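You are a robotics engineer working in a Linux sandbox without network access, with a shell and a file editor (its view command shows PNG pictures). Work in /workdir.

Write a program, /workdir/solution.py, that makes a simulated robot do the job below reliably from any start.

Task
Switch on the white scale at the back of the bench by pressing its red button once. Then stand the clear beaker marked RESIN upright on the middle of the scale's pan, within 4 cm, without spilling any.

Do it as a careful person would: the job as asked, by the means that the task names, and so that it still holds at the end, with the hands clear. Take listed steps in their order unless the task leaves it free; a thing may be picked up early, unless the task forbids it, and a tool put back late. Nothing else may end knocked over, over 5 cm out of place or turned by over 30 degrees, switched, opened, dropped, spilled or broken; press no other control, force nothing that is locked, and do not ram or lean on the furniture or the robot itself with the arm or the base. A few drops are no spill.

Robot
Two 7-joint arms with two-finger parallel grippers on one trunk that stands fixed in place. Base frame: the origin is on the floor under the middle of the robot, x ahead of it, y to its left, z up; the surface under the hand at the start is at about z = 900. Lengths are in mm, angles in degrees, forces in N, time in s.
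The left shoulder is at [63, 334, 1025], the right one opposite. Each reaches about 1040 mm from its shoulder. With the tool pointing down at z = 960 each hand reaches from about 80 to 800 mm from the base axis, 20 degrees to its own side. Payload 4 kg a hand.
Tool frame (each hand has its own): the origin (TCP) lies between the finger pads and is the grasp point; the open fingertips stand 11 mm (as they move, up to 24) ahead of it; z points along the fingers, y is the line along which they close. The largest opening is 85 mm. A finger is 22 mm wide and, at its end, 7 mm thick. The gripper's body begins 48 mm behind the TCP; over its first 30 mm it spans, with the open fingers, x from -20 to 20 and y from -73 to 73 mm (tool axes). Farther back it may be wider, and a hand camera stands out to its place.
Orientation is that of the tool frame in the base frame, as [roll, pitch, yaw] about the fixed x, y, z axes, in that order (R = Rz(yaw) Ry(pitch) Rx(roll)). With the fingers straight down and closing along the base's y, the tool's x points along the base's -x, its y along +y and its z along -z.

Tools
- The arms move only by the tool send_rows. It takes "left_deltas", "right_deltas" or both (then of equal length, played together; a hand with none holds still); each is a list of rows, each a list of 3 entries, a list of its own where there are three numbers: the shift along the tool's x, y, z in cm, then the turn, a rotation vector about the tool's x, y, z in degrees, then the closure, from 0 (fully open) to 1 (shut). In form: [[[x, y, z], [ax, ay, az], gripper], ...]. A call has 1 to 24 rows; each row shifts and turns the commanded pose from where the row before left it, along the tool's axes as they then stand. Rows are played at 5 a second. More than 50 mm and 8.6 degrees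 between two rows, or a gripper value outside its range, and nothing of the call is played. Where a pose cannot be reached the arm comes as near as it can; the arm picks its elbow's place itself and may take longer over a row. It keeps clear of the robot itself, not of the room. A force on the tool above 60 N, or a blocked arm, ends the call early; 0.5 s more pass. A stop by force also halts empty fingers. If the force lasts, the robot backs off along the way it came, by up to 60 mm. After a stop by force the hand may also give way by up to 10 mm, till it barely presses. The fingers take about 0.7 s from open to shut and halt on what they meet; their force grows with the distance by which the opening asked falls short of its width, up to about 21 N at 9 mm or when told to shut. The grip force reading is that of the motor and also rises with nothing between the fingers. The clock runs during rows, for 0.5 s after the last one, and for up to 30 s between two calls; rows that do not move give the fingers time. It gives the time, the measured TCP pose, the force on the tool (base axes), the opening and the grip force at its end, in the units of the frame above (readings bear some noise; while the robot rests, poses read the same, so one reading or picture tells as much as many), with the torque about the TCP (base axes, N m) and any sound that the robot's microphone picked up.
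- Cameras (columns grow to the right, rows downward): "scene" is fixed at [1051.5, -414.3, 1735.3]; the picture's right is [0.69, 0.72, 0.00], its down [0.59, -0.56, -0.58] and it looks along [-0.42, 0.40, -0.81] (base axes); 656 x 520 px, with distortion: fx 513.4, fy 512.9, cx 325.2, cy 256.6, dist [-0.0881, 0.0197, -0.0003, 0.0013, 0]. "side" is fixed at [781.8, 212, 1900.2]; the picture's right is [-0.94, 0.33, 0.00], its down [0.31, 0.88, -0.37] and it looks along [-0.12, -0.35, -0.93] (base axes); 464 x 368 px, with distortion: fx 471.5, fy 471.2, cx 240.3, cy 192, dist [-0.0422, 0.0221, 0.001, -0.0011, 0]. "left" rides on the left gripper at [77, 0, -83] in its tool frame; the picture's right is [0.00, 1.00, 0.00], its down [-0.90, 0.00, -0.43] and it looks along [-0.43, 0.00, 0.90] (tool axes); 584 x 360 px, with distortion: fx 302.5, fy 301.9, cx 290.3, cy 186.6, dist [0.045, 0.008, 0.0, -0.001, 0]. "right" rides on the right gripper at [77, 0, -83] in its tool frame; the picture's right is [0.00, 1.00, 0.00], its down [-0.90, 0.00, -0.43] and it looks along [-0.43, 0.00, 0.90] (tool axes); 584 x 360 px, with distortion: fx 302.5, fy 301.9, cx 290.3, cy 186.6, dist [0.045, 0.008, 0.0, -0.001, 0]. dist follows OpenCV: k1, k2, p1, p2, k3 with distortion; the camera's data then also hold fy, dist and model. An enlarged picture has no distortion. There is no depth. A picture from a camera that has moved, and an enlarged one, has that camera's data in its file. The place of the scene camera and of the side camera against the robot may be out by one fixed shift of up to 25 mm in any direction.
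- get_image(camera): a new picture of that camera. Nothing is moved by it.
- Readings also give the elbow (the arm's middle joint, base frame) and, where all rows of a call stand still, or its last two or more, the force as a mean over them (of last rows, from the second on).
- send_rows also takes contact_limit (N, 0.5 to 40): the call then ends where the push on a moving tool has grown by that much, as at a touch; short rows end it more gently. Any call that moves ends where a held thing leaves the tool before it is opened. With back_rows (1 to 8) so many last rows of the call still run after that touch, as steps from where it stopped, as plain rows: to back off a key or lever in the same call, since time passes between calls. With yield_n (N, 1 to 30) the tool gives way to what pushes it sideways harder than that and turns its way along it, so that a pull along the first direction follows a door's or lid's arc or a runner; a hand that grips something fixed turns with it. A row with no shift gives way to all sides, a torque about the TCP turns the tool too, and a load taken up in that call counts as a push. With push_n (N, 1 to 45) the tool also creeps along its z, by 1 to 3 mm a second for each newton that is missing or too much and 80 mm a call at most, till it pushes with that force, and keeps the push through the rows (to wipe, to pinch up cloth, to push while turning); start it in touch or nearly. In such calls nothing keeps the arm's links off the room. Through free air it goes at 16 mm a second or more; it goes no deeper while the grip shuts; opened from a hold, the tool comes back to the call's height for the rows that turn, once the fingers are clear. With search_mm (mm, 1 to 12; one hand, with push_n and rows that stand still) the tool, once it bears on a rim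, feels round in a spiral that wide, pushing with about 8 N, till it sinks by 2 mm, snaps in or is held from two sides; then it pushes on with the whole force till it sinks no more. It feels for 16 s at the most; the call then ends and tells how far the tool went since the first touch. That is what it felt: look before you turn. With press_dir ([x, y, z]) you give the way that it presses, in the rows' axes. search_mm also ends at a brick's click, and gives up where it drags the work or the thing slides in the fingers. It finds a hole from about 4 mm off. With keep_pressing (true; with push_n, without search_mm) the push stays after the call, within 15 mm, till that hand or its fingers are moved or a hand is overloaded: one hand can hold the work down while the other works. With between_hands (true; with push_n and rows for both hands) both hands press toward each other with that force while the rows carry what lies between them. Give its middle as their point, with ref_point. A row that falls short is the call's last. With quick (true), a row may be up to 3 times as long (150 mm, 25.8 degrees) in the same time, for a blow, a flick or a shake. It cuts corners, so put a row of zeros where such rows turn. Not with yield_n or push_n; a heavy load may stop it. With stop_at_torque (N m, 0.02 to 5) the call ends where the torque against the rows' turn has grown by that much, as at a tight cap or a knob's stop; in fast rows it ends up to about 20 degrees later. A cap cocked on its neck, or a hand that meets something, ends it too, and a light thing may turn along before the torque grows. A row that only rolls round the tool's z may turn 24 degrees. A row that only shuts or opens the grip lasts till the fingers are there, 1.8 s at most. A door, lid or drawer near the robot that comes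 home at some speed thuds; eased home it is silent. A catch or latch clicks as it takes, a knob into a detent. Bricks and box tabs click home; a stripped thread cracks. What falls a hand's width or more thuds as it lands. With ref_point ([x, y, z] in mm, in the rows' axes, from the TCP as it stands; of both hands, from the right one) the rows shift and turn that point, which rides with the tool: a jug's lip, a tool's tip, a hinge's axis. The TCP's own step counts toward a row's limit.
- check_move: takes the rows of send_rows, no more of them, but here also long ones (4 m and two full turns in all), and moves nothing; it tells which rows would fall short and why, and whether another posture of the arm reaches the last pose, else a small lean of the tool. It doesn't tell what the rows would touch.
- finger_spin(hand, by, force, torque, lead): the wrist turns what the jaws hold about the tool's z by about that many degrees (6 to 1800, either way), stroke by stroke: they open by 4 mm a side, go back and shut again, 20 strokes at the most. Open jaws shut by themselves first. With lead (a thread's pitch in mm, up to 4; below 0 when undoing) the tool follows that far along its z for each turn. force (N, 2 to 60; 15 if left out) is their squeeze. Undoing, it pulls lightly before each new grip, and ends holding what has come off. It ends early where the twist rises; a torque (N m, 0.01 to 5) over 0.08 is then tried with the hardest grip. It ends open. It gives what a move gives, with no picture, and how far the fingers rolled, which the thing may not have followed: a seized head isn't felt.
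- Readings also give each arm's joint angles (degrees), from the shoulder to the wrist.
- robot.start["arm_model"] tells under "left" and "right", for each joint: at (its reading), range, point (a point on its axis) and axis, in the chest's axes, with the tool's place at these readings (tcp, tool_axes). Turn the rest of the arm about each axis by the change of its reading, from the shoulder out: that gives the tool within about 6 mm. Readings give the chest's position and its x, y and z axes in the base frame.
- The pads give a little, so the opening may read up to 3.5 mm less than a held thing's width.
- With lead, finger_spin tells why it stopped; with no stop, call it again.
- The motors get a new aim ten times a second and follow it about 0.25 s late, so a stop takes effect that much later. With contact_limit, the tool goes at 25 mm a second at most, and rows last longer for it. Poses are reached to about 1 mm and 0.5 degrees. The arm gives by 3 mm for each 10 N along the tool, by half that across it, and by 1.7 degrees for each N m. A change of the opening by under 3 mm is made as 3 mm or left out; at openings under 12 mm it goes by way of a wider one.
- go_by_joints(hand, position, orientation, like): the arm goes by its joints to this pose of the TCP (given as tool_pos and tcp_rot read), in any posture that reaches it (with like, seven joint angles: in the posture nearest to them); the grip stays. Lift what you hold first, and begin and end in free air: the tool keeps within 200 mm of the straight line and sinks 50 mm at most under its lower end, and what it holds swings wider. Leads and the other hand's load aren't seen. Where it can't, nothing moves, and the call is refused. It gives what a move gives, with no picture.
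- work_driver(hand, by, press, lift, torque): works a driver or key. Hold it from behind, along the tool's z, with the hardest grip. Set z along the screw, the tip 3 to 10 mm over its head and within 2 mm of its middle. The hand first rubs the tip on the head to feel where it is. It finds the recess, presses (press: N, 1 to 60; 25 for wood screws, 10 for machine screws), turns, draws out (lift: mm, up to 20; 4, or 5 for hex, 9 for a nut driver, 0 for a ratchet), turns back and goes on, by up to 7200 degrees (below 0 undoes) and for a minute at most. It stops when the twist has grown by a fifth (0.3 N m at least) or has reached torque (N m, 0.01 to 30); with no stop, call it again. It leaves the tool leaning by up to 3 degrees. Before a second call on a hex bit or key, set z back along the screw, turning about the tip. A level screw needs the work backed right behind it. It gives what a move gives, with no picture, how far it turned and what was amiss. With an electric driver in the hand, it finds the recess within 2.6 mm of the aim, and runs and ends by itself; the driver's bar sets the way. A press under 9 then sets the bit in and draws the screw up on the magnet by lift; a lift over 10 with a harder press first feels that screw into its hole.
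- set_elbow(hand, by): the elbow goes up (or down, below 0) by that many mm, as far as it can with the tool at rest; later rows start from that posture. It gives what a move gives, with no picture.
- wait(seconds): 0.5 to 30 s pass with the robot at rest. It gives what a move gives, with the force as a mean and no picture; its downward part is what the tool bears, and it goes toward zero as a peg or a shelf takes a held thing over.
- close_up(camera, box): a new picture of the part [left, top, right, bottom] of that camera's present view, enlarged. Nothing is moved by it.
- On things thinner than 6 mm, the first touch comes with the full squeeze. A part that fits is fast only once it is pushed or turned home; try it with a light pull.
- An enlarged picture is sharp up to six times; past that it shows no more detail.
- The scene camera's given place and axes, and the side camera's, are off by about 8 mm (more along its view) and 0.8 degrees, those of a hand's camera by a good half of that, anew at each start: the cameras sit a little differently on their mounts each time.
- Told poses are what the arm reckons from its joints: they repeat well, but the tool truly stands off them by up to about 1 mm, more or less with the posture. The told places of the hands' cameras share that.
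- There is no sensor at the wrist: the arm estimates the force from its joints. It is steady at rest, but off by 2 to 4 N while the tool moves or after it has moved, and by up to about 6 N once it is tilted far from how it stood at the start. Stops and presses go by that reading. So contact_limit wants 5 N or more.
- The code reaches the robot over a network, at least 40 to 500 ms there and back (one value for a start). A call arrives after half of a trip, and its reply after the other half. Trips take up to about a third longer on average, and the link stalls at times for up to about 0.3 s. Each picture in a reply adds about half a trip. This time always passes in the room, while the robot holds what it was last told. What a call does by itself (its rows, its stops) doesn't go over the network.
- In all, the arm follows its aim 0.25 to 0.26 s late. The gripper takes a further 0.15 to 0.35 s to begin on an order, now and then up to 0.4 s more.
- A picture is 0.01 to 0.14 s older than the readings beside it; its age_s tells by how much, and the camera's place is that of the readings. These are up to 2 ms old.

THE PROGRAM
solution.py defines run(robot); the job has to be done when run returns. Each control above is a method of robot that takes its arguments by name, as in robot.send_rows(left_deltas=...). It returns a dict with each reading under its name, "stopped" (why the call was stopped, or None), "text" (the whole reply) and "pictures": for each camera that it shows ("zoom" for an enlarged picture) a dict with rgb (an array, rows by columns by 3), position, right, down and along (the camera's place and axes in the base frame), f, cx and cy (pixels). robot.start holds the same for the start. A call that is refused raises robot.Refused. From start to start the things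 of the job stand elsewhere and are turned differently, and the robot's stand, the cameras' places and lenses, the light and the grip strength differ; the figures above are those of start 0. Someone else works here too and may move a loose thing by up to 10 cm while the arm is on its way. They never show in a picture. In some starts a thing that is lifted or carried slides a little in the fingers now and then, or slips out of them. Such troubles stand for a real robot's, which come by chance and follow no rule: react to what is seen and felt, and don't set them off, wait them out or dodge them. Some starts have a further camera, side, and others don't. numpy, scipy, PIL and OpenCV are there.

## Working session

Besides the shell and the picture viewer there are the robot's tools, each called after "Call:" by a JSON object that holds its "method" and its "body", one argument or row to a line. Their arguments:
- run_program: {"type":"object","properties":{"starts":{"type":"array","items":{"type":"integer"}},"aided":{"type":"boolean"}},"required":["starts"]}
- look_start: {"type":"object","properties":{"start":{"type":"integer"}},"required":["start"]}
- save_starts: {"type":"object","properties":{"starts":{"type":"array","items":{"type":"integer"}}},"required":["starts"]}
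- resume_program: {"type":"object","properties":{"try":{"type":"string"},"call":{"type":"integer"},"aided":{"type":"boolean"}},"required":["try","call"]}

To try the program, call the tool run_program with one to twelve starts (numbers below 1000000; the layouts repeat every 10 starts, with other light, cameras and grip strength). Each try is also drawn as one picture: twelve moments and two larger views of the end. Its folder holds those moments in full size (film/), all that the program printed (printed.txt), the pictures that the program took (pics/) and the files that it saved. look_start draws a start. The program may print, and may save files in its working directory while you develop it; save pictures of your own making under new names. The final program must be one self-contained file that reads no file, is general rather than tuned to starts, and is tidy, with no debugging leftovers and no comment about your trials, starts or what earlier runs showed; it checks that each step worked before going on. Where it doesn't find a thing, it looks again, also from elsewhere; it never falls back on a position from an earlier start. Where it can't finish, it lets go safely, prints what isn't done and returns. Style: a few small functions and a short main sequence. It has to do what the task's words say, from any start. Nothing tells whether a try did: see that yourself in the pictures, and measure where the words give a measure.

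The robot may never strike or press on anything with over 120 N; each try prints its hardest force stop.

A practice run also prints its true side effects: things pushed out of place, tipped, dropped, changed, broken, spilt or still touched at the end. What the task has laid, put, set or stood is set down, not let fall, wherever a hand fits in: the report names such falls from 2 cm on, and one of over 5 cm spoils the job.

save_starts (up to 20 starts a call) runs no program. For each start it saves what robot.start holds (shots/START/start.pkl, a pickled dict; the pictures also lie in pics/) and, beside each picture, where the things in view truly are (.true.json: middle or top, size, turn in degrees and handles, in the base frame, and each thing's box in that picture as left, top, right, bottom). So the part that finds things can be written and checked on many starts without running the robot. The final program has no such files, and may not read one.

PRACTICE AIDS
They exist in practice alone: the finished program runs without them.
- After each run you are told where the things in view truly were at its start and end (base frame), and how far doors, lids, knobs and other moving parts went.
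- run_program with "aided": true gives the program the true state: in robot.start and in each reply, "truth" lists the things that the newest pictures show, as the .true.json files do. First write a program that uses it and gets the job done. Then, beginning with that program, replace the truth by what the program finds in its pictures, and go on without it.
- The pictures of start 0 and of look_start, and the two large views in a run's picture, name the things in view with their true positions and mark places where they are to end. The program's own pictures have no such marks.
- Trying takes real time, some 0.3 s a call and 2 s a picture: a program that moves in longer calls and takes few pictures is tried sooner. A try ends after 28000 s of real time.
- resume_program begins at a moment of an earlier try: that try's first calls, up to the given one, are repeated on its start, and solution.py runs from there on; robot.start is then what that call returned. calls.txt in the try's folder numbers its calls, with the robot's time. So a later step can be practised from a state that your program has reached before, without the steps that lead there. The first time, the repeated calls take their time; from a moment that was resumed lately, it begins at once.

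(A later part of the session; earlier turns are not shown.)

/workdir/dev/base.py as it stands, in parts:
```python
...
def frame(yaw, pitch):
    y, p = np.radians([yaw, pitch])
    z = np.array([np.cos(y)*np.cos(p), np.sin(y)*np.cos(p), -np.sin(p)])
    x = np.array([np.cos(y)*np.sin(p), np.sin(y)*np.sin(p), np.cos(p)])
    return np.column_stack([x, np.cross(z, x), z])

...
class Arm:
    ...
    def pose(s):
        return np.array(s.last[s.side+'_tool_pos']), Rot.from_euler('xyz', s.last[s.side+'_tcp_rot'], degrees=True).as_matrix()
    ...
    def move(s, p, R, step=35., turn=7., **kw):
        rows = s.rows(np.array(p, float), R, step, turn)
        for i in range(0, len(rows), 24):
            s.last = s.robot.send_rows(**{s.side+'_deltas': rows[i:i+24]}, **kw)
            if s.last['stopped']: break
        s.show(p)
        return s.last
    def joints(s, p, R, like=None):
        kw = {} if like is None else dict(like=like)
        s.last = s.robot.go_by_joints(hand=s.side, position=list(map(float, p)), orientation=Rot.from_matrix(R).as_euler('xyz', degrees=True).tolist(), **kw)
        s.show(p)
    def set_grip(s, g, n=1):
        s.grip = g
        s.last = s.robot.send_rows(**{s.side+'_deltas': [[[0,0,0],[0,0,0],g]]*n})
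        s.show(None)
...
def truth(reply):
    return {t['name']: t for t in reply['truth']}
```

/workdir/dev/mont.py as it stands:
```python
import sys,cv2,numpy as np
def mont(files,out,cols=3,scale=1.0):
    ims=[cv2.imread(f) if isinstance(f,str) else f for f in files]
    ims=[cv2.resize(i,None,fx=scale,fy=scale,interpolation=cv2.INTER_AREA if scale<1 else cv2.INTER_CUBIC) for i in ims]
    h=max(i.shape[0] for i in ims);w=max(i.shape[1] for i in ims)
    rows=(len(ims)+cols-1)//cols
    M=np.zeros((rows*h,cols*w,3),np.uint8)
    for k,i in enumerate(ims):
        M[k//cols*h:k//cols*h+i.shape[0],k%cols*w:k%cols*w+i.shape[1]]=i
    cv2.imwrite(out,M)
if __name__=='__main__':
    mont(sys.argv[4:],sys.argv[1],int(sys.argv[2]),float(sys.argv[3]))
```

Call:
{"method": "run_program", "body": {
  "starts": [0],
  "aided": true
}}

```text
start 0: the program ran to its end; ended at 62 s after 40 calls; force stops 0; side effects: none; picture: runs/003_start0/film.png
truly, at the start (base frame, mm): parts scale power button middle [832.0, -120.0, 942.0], slid to -0.0 (shut 0.0, open 4.0); resin cup middle [668.0, 64.0, 950.0], turned 17.0 degrees; parts scale pan top [955.0, -40.0, 973.0], turned -90.0 degrees; yellow valve spring retainer middle [580.0, 320.0, 955.0], slid to -0.0 (shut 0.0, open 16.0); valve spring middle [580.0, 320.0, 917.0], turned 90.0 degrees; brake disc middle [580.0, -223.0, 902.0], turned -90.0 degrees; blue valve spring retainer middle [655.0, 320.0, 955.0], slid to -0.0 (shut 0.0, open 16.0); finished parts bin middle [650.0, -53.0, 937.0], turned -90.0 degrees; valve spring middle [655.0, 320.0, 917.0], turned 90.0 degrees
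truly, at the end (base frame, mm): parts scale power button middle [832.0, -120.0, 942.0], slid to -0.0 (shut 0.0, open 4.0); resin cup middle [955.0, -40.0, 1023.0], turned 47.0 degrees; parts scale pan top [955.0, -40.0, 973.0], turned -90.0 degrees; parts scale tare button middle [832.0, -80.0, 942.0], slid to -0.0 (shut 0.0, open 4.0); finished parts bin middle [651.0, -55.0, 937.0], turned -90.0 degrees; centre nut middle [790.0, -340.0, 1004.0], turned 90.0 degrees; brake disc middle [580.0, -223.0, 902.0], turned -90.0 degrees; spring tester zero button middle [843.0, 260.0, 924.0], slid to -0.0 (shut 0.0, open 4.0); spring tester lever middle [911.0, 238.0, 1291.0], turned to -0.0 degrees (shut 0.0, open 70.0); gold hub bearing middle [590.0, 550.0, 934.0], slid to 0.0 (shut 0.0, open 14.0); spring tester ram middle [935.0, 300.0, 1157.0], slid to -0.0 (shut 0.0, open 75.0); yellow valve spring retainer middle [580.0, 320.0, 955.0], slid to -0.0 (shut 0.0, open 16.0); wheel hub middle [590.0, 550.0, 914.0], turned 90.0 degrees; red valve spring retainer middle [730.0, 320.0, 955.0], slid to -0.0 (shut 0.0, open 16.0)
truly, parts that move: parts scale power button slides from 0 (shut) to 4 (open) mm: -0 at the start, -0 to 4 on the way, -0 at the end; yellow valve spring retainer slides from 0 (shut) to 16 (open) mm: -0 at the start, -0 to -0 on the way, -0 at the end; blue valve spring retainer slides from 0 (shut) to 16 (open) mm: -0 at the start, -0 to -0 on the way, -0 at the end; gold hub bearing slides from 0 (shut) to 14 (open) mm: 0 at the start, 0 to 0 on the way, 0 at the end; parts scale tare button slides from 0 (shut) to 4 (open) mm: -0 at the start, -0 to -0 on the way, -0 at the end; spring tester zero button slides from 0 (shut) to 4 (open) mm: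 -0 at the start, -0 to -0 on the way, -0 at the end; red valve spring retainer slides from 0 (shut) to 16 (open) mm: -0 at the start, -0 to -0 on the way, -0 at the end; red hub bearing slides from 0 (shut) to 14 (open) mm: 0 at the start, 0 to 0 on the way, 0 at the end
42.4 [666.   64.3 950. ] [666.2, 65.1, 949.8] [179.5, -65.8, -9.4] F [-1.9, 0.4, 2.3] q [66.8, 51.9, 23.9, 83.8, 74.7, 40.6, -124.3] el [195.8, -27.0, 1283.1] op 85.3 0.2 None []
44.8 None [666.1, 65.0, 950.4] [179.7, -65.8, -9.5] F [-1.9, 0.0, 1.8] q [66.8, 51.8, 24.0, 83.8, 74.8, 40.6, -124.4] el [195.8, -27.0, 1283.1] op 73.4 20.9 None []
46.9 [ 666.    64.3 1050. ] [666.1, 64.9, 1049.8] [179.8, -65.8, -10.1] F [-1.4, -1.3, -1.3] q [64.8, 43.0, 20.4, 78.8, 67.4, 46.5, -107.8] el [187.8, -70.9, 1331.0] op 73.4 21.1 None []
52.0 [ 953.1  -40.7 1050. ] [953.0, -39.6, 1051.9] [179.7, -66.4, 20.4] F [-1.9, -0.6, -0.6] q [4.9, 61.3, -37.5, 47.0, 72.0, 17.3, -42.5] el [426.0, -305.0, 1230.0] op 73.4 20.9 None []
55.8 [ 953.1  -40.7 1015. ] [952.5, -41.0, 1023.7] [179.6, -66.0, 20.5] F [-2.3, -0.2, 2.2] q [6.1, 61.6, -31.7, 49.2, 74.2, 13.3, -49.0] el [427.1, -296.8, 1228.2] op 73.4 21.0 stopped in row 13 (right hand): the force on the tool changed by as much as was asked; the commanded pose now lies on the row's line, as far along as the tool got []
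time_s: 55.8
left_tool_pos: [296.4, 494.1, 1236.0]
left_tcp_rot: [180.0, 0.0, -180.0]
left_force: [3.4, -0.2, 1.9]
left_torque: [0.17, 0.43, 0.02]
left_opening: 85.3
left_grip_force: 0.1
left_joint angles: [75.8, -28.5, 60.7, 74.2, 28.0, 117.6, 175.5]
left_elbow: [20.1, 521.9, 1397.1]
right_tool_pos: [952.5, -41.0, 1023.7]
right_tcp_rot: [179.6, -66.0, 20.5]
right_force: [-2.3, -0.2, 2.2]
right_torque: [0.06, 0.0, 0.07]
right_opening: 73.4
right_grip_force: 21.0
right_joint angles: [6.1, 61.6, -31.7, 49.2, 74.2, 13.3, -49.0]
right_elbow: [427.1, -296.8, 1228.2]
right joints allow a turn about the tool's z of: [230.0, -220.0]
chest position: [-0.0, -0.0, 1024.9]
chest axes: [[1.0, 0.0, 0.0], [0.0, 1.0, 0.0], [0.0, 0.0, 1.0]]
stopped in row 13 (right hand): the force on the tool changed by as much as was asked; the commanded pose now lies on the row's line, as far along as the tool got
57.9 None [953.4, -41.6, 1022.8] [179.6, -66.0, 20.4] F [-1.9, 0.4, 1.9] q [6.0, 61.8, -31.7, 49.1, 74.2, 13.3, -48.8] el [427.9, -297.0, 1227.0] op 85.3 0.1 None []
60.0 [ 878.2  -69.  1032.8] [877.3, -69.2, 1033.5] [-180.0, -65.8, 19.9] F [-0.7, -0.7, 1.6] q [26.2, 46.7, 18.5, 74.2, 59.0, -13.2, -68.0] el [338.1, -198.9, 1311.9] op 85.3 0.1 None []
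61.9 [ 783.3 -103.4 1093.5] [783.4, -103.1, 1093.9] [-180.0, -66.0, 19.9] F [-0.9, -0.3, 1.1] q [32.1, 31.2, 25.1, 93.1, 54.9, -16.9, -61.7] el [249.9, -218.0, 1383.0] op 85.3 0.0 None []
```

```bash
cd /workdir; head -38 runs/003_start0/printed.txt | cut -c1-700; ls runs/003_start0/pics/*.png; python3 dev/mont.py view/a.png 3 1 $(ls runs/003_start0/pics/*right.png | tail -n +2)
```

```text
3.2 [ 280  600 1260] [297.0, 494.9, 1235.9] [-179.9, 0.0, -180.0] F [1.1, 0.2, 0.0] q [76.0, -28.5, 61.0, 74.1, 28.0, 117.6, 175.6] el [20.9, 522.1, 1397.1] op 85.3 0.1 None []
10.4 [ 480 -170 1130] [479.7, -170.1, 1130.2] [179.8, -64.8, 10.3] F [-2.2, 0.6, 2.4] q [-24.3, -16.3, -45.9, 133.7, -38.6, -6.8, 23.5] el [-54.9, -285.9, 1427.0] op 85.3 0.1 None []
13.6 [ 727.  -120.  1032.9] [728.2, -120.5, 1033.3] [-180.0, -38.2, -0.4] F [-3.0, -0.2, 1.6] q [-124.5, -48.4, -108.0, 75.7, -54.8, 49.4, 15.2] el [228.9, -58.9, 1299.9] op 0.0 17.2 None []
15.2 [ 788.6 -120.   954.1] [788.5, -118.8, 955.0] [-179.7, -37.9, 0.1] F [-1.6, -1.2, 1.6] q [-133.1, -57.3, -114.7, 69.3, -61.6, 45.4, 17.6] el [293.0, -59.1, 1247.0] op 0.0 17.4 None []
16.1 [ 800.6 -120.   954.1] [800.2, -120.6, 954.3] [179.8, -38.2, 0.3] F [-1.3, 0.1, 2.3] q [-134.4, -58.5, -114.5, 66.7, -61.5, 46.0, 16.6] el [303.1, -62.0, 1240.0] op 0.0 17.0 None []
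17.2 None [801.5, -120.7, 953.4] [179.7, -38.2, 0.3] F [-0.4, 0.1, 1.8] q [-134.5, -58.7, -114.5, 66.5, -61.5, 46.0, 16.4] el [304.0, -61.1, 1238.1] op 0.0 16.9 None []
["right joints allow a turn about the tool's z of: [190.0, -200.0]"] ['stopped', 'text', 'time_s', 'chest position', 'chest axes', 'truth', 'pictures']
18.3 None [802.7, -120.6, 953.3] [179.7, -38.2, 0.3] F [-0.7, 0.1, 1.9] q [-134.7, -58.8, -114.5, 66.1, -61.5, 46.2, 16.3] el [304.8, -62.0, 1238.1] op 0.0 17.0 None []
["right joints allow a turn about the tool's z of: [190.0, -200.0]"] ['stopped', 'text', 'time_s', 'chest position', 'chest axes', 'truth', 'pictures']
{'name': 'parts scale power button', 'centre': [832.0, -120.0, 942.0], 'handles': [[827.0, -120.0, 942.0]], 'moves': 'slides', 'axis': [1.0, 0.0, 0.0], 'now': -0.0, 'shut_open': [0.0, 4.0]}
19.6 None [804.7, -120.0, 953.8] [179.7, -38.2, 0.3] F [-2.1, -0.1, 1.7] q [-134.9, -59.0, -114.4, 65.5, -61.4, 46.5, 15.9] el [307.0, -61.6, 1236.0] op 0.0 11.4 None []
["right joints allow a turn about the tool's z of: [190.0, -200.0]"] ['stopped', 'text', 'time_s', 'chest position', 'chest axes', 'truth', 'pictures']
20.8 None [805.4, -120.2, 953.9] [179.7, -38.2, 0.3] F [-2.5, -0.7, 1.7] q [-135.1, -59.1, -114.4, 65.3, -61.3, 46.6, 15.8] el [308.0, -63.0, 1236.0] op 0.0 11.3 None []
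["right joints allow a turn about the tool's z of: [190.0, -200.0]"] ['stopped', 'text', 'time_s', 'chest position', 'chest axes', 'truth', 'pictures']
{'name': 'parts scale power button', 'centre': [834.0, -120.0, 942.0], 'handles': [[829.0, -120.0, 942.0]], 'moves': 'slides', 'axis': [1.0, 0.0, 0.0], 'now': 1.9, 'shut_open': [0.0, 4.0]}
22.1 None [807.1, -120.1, 953.7] [179.8, -38.1, 0.4] F [-4.1, -0.4, 1.4] q [-135.3, -59.2, -114.5, 64.8, -61.3, 46.9, 15.7] el [309.1, -64.0, 1235.1] op 0.0 11.0 None []
["right joints allow a turn about the tool's z of: [190.0, -200.0]", 'heard: click'] ['stopped', 'text', 'time_s', 'chest position', 'chest axes', 'heard', 'truth', 'pictures']
23.2 None [807.5, -120.1, 953.9] [179.8, -38.0, 0.4] F [-5.0, -0.6, 1.4] q [-135.5, -59.3, -114.5, 64.5, -61.3, 47.0, 15.6] el [310.1, -64.0, 1235.0] op 0.0 10.8 None []
["right joints allow a turn about the tool's z of: [190.0, -200.0]"] ['stopped', 'text', 'time_s', 'chest position', 'chest axes', 'truth', 'pictures']
24.4 None [807.6, -120.0, 954.0] [179.8, -37.9, 0.3] F [-8.1, -1.4, 1.9] q [-135.6, -59.4, -114.4, 64.3, -61.2, 47.3, 15.3] el [310.9, -64.1, 1234.0] op 0.0 10.6 None []
["right joints allow a turn about the tool's z of: [190.0, -200.0]"] ['stopped', 'text', 'time_s', 'chest position', 'chest axes', 'truth', 'pictures']
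{'name': 'parts scale power button', 'centre': [837.0, -120.0, 942.0], 'handles': [[831.0, -120.0, 942.0]], 'moves': 'slides', 'axis': [1.0, 0.0, 0.0], 'now': 4.0, 'shut_open': [0.0, 4.0]}
25.6 [ 788.6 -120.   954.1] [791.6, -120.2, 954.5] [179.8, -38.2, -0.2] F [0.4, -0.7, 0.8] q [-133.1, -58.0, -114.0, 68.7, -61.5, 45.5, 16.7] el [294.9, -56.9, 1243.0] op 0.0 16.9 None []
27.0 [ 727.  -120.  1032.9] [726.7, -120.4, 1032.6] [-179.7, -38.3, 0.0] F [-1.6, -0.5, 1.0] q [-124.2, -48.4, -107.5, 76.4, -56.2, 49.4, 16.8] el [228.1, -59.1, 1299.9] op 0.0 17.6 None []
30.9 [ 330   60 1250] [332.2, 59.6, 1251.4] [-179.8, -44.7, 39.9] F [-0.4, -0.4, 1.5] q [-36.1, -27.5, -58.7, 89.4, -35.5, 61.1, 15.7] el [-106.0, -219.9, 1394.9] op 85.3 0.0 None []
{'stopped': None, 'text': 'every row is in reach', 'every row is in reach': '', 'truth': [{'name': 'parts scale power button', 'centre': [832.0, -120.0, 942.0], 'handles': [[827.0, -120.0, 942.0]], 'moves': 'slides', 'axis': [1.0, 0.0, 0.0], 'now': -0.0, 'shut_open': [0.0, 4.0]}, {'name': 'resin cup', 'centre': [668.0, 64.0, 950.0], 'size': [80.0, 78.0, 100.0], 'yaw': 17.0, 'tilt': 0, 'foot_top_z': [900.0, 1000.0]}, {'name': 'parts scale pan', 'top': [955.0, -40.0, 973.0], 'size': [190.0, 190.0], 'yaw': -90.0}, {'name': 'gold hub bearing', 'centre': [590.0, 550.0, 934.0], 'moves': 'slides', 'axis': [0.0, 0.0, -1.0], 'now': 0.0, 'shut_open': [0.0, 14.0]}, {'name': 'yellow valve spring retaine
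{'stopped': None, 'text': 'right hand would fall short: row 4, 5 (row 4: joint 4 at its end (1 is at the shoulder); short by 180.0 mm and 10.0 degrees; no clear posture reaches the last pose from here)', 'truth': [{'name': 'parts scale power button', 'centre': [832.0, -120.0, 942.0], 'handles': [[827.0, -120.0, 942.0]], 'moves': 'slides', 'axis': [1.0, 0.0, 0.0], 'now': -0.0, 'shut_open': [0.0, 4.0]}, {'name': 'resin cup', 'centre': [668.0, 64.0, 950.0], 'size': [80.0, 78.0, 100.0], 'yaw': 17.0, 'tilt': 0, 'foot_top_z': [900.0, 1000.0]}, {'name': 'parts scale pan', 'top': [955.0, -40.0, 973.0], 'size': [190.0, 190.0], 'yaw': -90.0}, {'name': 'gold hub bearing', 'centre': [590.0, 550.0, 934.0
38.6 [ 567.5   81.7 1060. ] [566.7, 81.6, 1059.7] [179.8, -65.9, -10.0] F [-1.4, -0.4, 1.7] q [75.9, 37.8, 20.5, 87.1, 67.1, 54.2, -113.4] el [129.0, -78.9, 1356.0] op 85.3 0.0 None []
40.2 [602.   75.6 965. ] [602.2, 75.7, 965.8] [-179.2, -66.2, -10.6] F [-0.3, -0.1, 1.3] q [73.8, 47.8, 23.6, 89.9, 74.1, 45.4, -127.5] el [153.0, -31.0, 1306.1] op 85.3 0.0 None []
42.4 [666.   64.3 950. ] [666.2, 65.1, 949.8] [179.5, -65.8, -9.4] F [-1.9, 0.4, 2.3] q [66.8, 51.9, 23.9, 83.8, 74.7, 40.6, -124.3] el [195.8, -27.0, 1283.1] op 85.3 0.2 None []
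44.8 None [666.1, 65.0, 950.4] [179.7, -65.8, -9.5] F [-1.9, 0.0, 1.8] q [66.8, 51.8, 24.0, 83.8, 74.8, 40.6, -124.4] el [195.8, -27.0, 1283.1] op 73.4 20.9 None []
46.9 [ 666.    64.3 1050. ] [666.1, 64.9, 1049.8] [179.8, -65.8, -10.1] F [-1.4, -1.3, -1.3] q [64.8, 43.0, 20.4, 78.8, 67.4, 46.5, -107.8] el [187.8, -70.9, 1331.0] op 73.4 21.1 None []
52.0 [ 953.1  -40.7 1050. ] [953.0, -39.6, 1051.9] [179.7, -66.4, 20.4] F [-1.9, -0.6, -0.6] q [4.9, 61.3, -37.5, 47.0, 72.0, 17.3, -42.5] el [426.0, -305.0, 1230.0] op 73.4 20.9 None []
55.8 [ 953.1  -40.7 1015. ] [952.5, -41.0, 1023.7] [179.6, -66.0, 20.5] F [-2.3, -0.2, 2.2] q [6.1, 61.6, -31.7, 49.2, 74.2, 13.3, -49.0] el [427.1, -296.8, 1228.2] op 73.4 21.0 stopped in row 13 (right hand): the force on the tool changed by as much as was asked; the commanded pose now lies on the row's line, as far along as the tool got []
time_s: 55.8
left_tool_pos: [296.4, 494.1, 1236.0]
left_tcp_rot: [180.0, 0.0, -180.0]
left_force: [3.4, -0.2, 1.9]
runs/003_start0/pics/000_left.png
runs/003_start0/pics/000_right.png
runs/003_start0/pics/000_scene.png
runs/003_start0/pics/000_side.png
runs/003_start0/pics/004_right.png
runs/003_start0/pics/006_right.png
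runs/003_start0/pics/012_right.png
runs/003_start0/pics/015_right.png
runs/003_start0/pics/020_right.png
runs/003_start0/pics/023_right.png
runs/003_start0/pics/026_right.png
runs/003_start0/pics/031_right.png
runs/003_start0/pics/033_right.png
runs/003_start0/pics/035_right.png
runs/003_start0/pics/039_right.png
runs/003_start0/pics/042_right.png
runs/003_start0/pics/048_right.png
```

View /workdir/view/a.png

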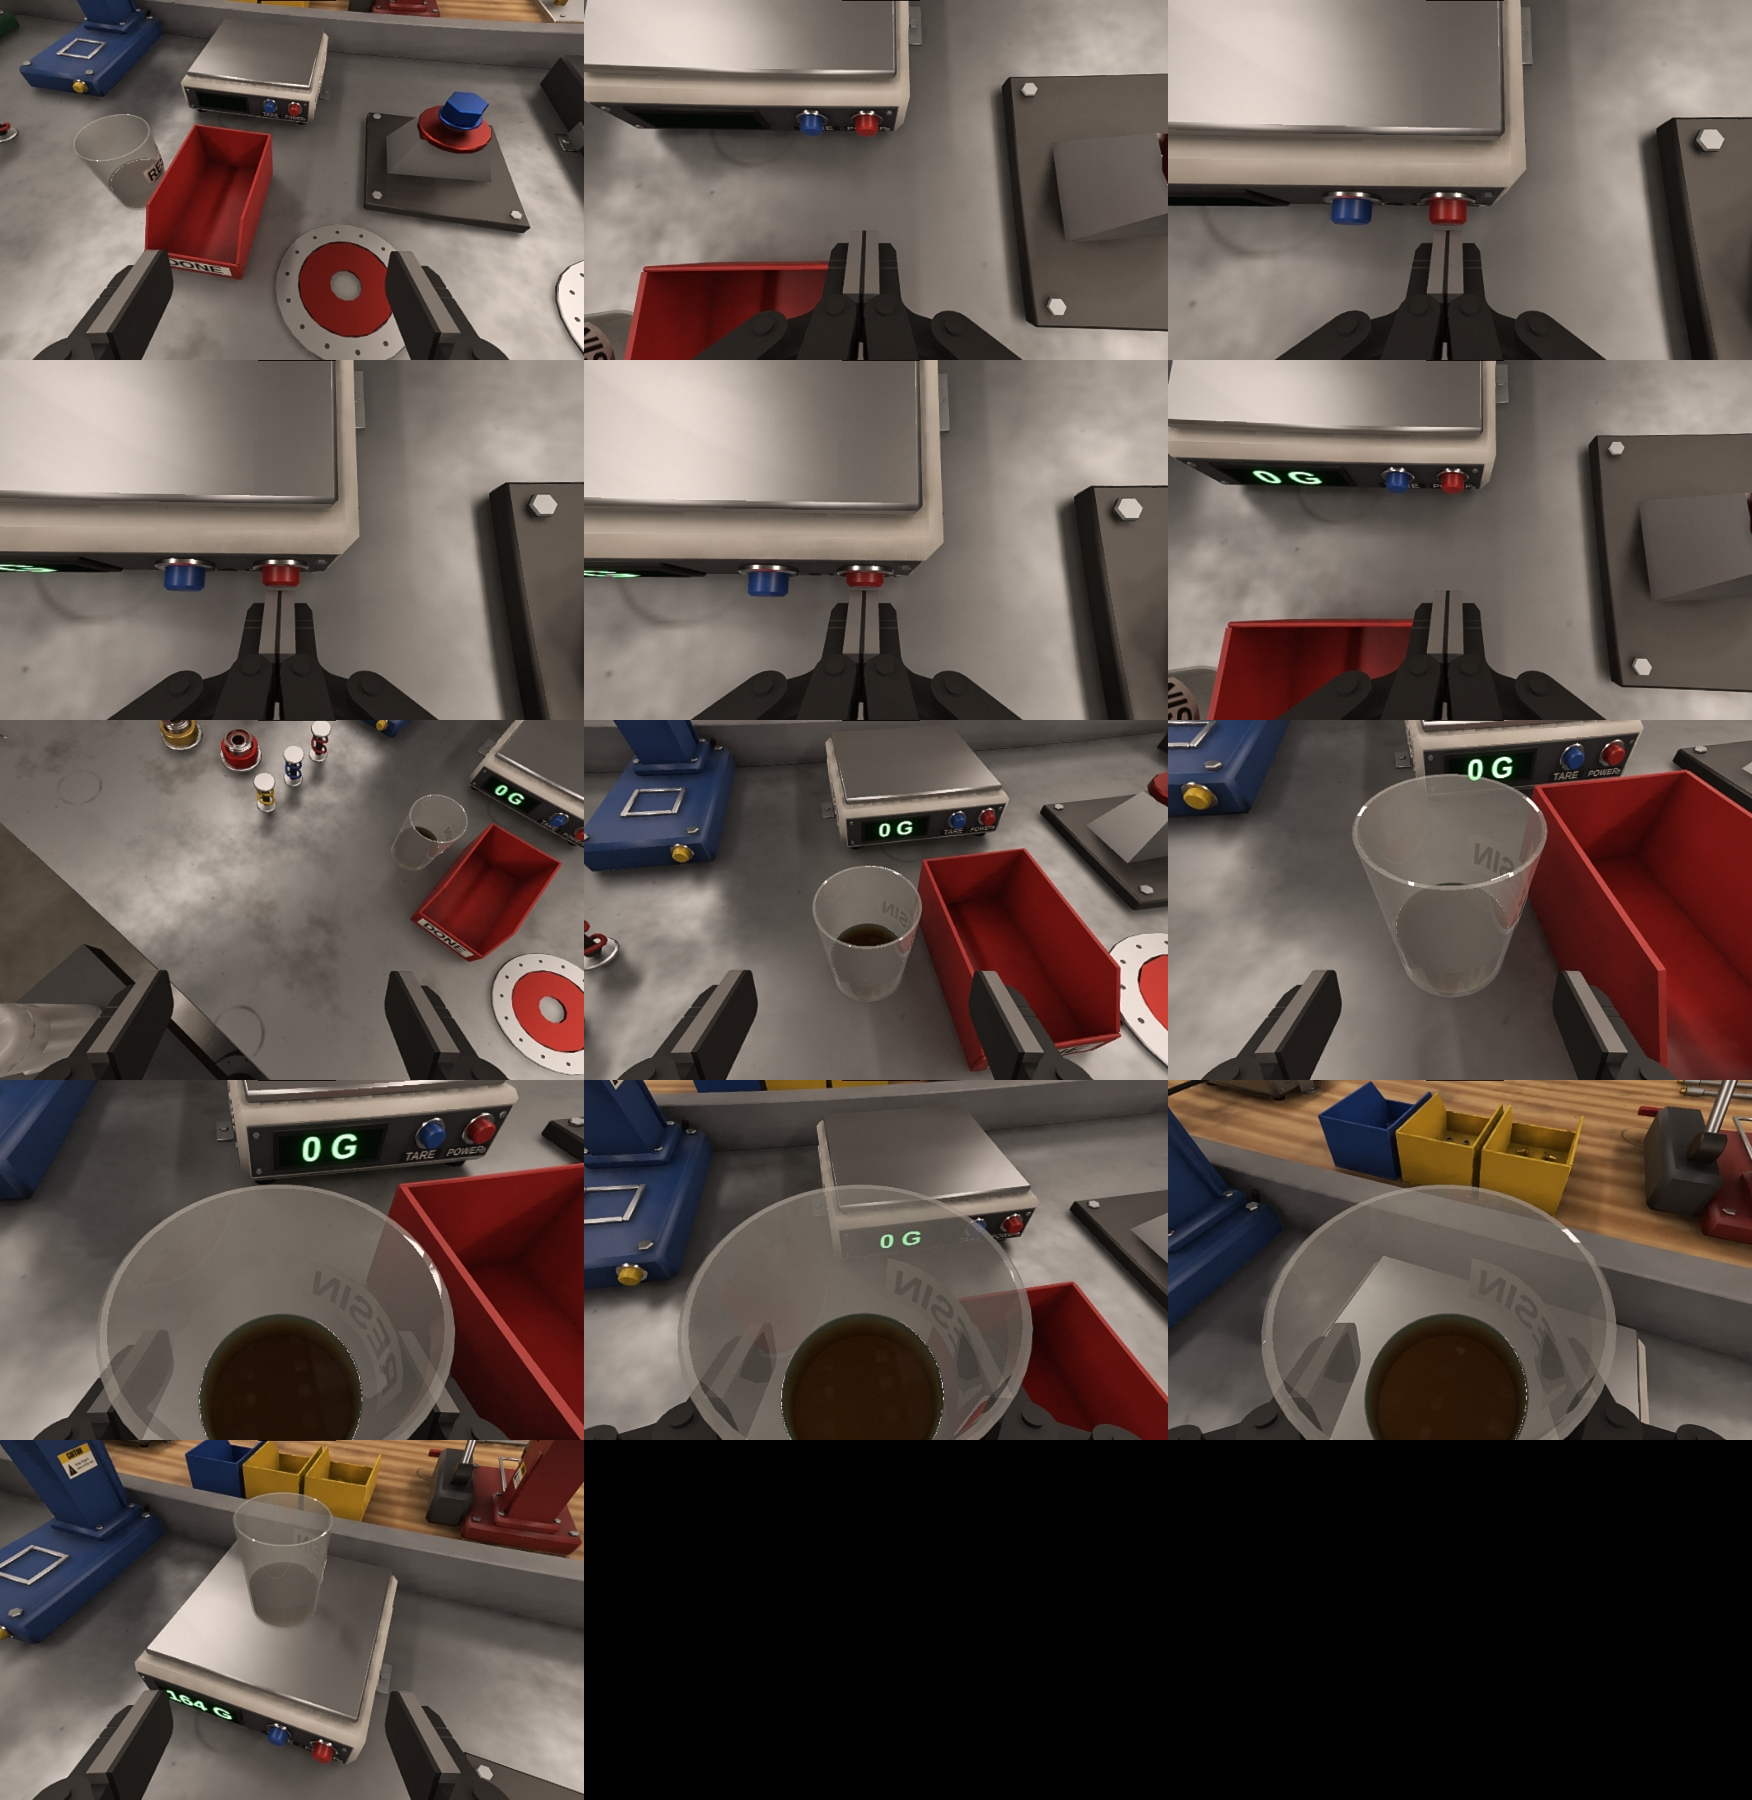

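```bash
cd /workdir; cat dev/base.py > solution.py; cat >> solution.py <<'E'

LOG = []
def shot(robot, a, tag):
    r = robot.get_image(camera='right')
    T = truth(r)
    LOG.append(dict(tag=tag, pic=r['pictures']['right'], truth=T, pose=a.pose(), opening=r.get('right_opening')))
    pickle.dump(LOG, open('log.pkl', 'wb'))
    c = T.get('resin cup')
    print('SHOT', tag, c and (c['centre'], c['tilt']))
    return T

def heading(yaw): return np.array([np.cos(np.radians(yaw)), np.sin(np.radians(yaw)), 0])

def run(robot):
    T = truth(robot.start)
    b = np.array(T['parts scale power button']['handles'][0]); c = np.array(T['resin cup']['centre']); pan = np.array(T['parts scale pan']['top'])
    l = Arm(robot, 'left'); a = Arm(robot, 'right')
    l.joints([250, 640, 1230], Rot.from_euler('z', 50, degrees=True).as_matrix() @ np.diag([-1., 1, -1]), like=robot.start['left_joint angles'])
    a.joints([480, -170, 1130], frame(10, 25), like=[20, 10, 0, 120, 0, -15, -20])
    shot(robot, a, 'S')
    R = frame(0, 52)
    tip = R @ [11, 0, 24]
    a.move(b - tip + [-12, 0, 0] - 100*R[:,2], R)
    shot(robot, a, 'P0')
    a.grip = 1.0
    a.set_grip(1.0)
    a.move(b - tip + [-12, 0, 0], R)
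    a.move(b - tip + [12, 0, 0], R, step=2, contact_limit=10); print('heard', a.last.get('heard'))
    shot(robot, a, 'P1')
    a.move(b - tip + [-12, 0, 0], R); print('heard', a.last.get('heard'))
    a.move(b - tip + [-12, 0, 0] - 100*R[:,2], R)
    shot(robot, a, 'P2')
    a.grip = 0.0
    a.move([330, 40, 1250], frame(38, 42))
    T = shot(robot, a, 'B'); c = np.array(T.get('resin cup', {'centre': c})['centre'])
    yaw = np.degrees(np.arctan2(c[1]+334, c[0]-63))
    a.move([c[0], c[1], 1130] - 135*heading(yaw), frame(yaw, 40))
    T = shot(robot, a, 'O'); c = np.array(T.get('resin cup', {'centre': c})['centre'])
    obst = np.array([t['centre'][:2] for t in robot.start['truth'] if 'valve spring' in t['name']] + [np.array(truth(robot.start)['finished parts bin']['centre'][:2]) + [dx, dy] for dx in range(-70, 71, 20) for dy in (-35, 35)])
    def cost(y):
        h = heading(y)[:2]; s = np.array([-h[1], h[0]])
        P = np.array([c[:2] + al*h + la*s for al, la in [(-40,55),(-40,-55),(-70,65),(-70,-65),(-120,65),(-120,-65),(-120,0),(-190,0)]])
        d = np.linalg.norm(P[:,None]-obst[None], axis=-1).min() - 18
        return -min(d, 30) + 0.1*abs(y-yaw)
    yaw = min(np.arange(yaw-60, yaw+31, 5), key=cost); print('yaw', yaw, cost(yaw))
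    R = frame(yaw, 24); h = heading(yaw)
    for tag, back, up, step in (('H', 100, 110, 35), ('G0', 55, 10, 25), ('G', 2, 0, 12)):
        for k in range(2):
            g = np.array([c[0], c[1], 950])
            a.move(g - back*h + [0,0,up], R, step=step)
            T = shot(robot, a, tag); c2 = np.array(T.get('resin cup', {'centre': c})['centre'])
            moved = np.linalg.norm(c2-c) > 5; c = c2
            if not moved: break
            print('MOVED at', tag)
            a.move(a.pose()[0]*[1,1,0] + [0,0,1070], R)
    a.set_grip(1.0)
    shot(robot, a, 'C')
    a.move(g - 2*h + [0,0,105], R, step=15)
    shot(robot, a, 'L')
    yaw = np.degrees(np.arctan2(pan[1]+334, pan[0]-63))
    R = frame(yaw, 24); h = heading(yaw)
    g = pan + [0,0,50] - 2*h
    a.move(g + [0,0,32], R, step=25, turn=4)
    shot(robot, a, 'A')
    a.move(g + [0,0,-8], R, step=3, contact_limit=6)
    shot(robot, a, 'D')
    a.set_grip(0.0)
    a.move(a.pose()[0] - 80*h + [0,0,10], R, step=15)
    a.move(a.pose()[0] - 90*h + [0,0,60], R)
    shot(robot, a, 'E')
E
```

```text
(no output)
```

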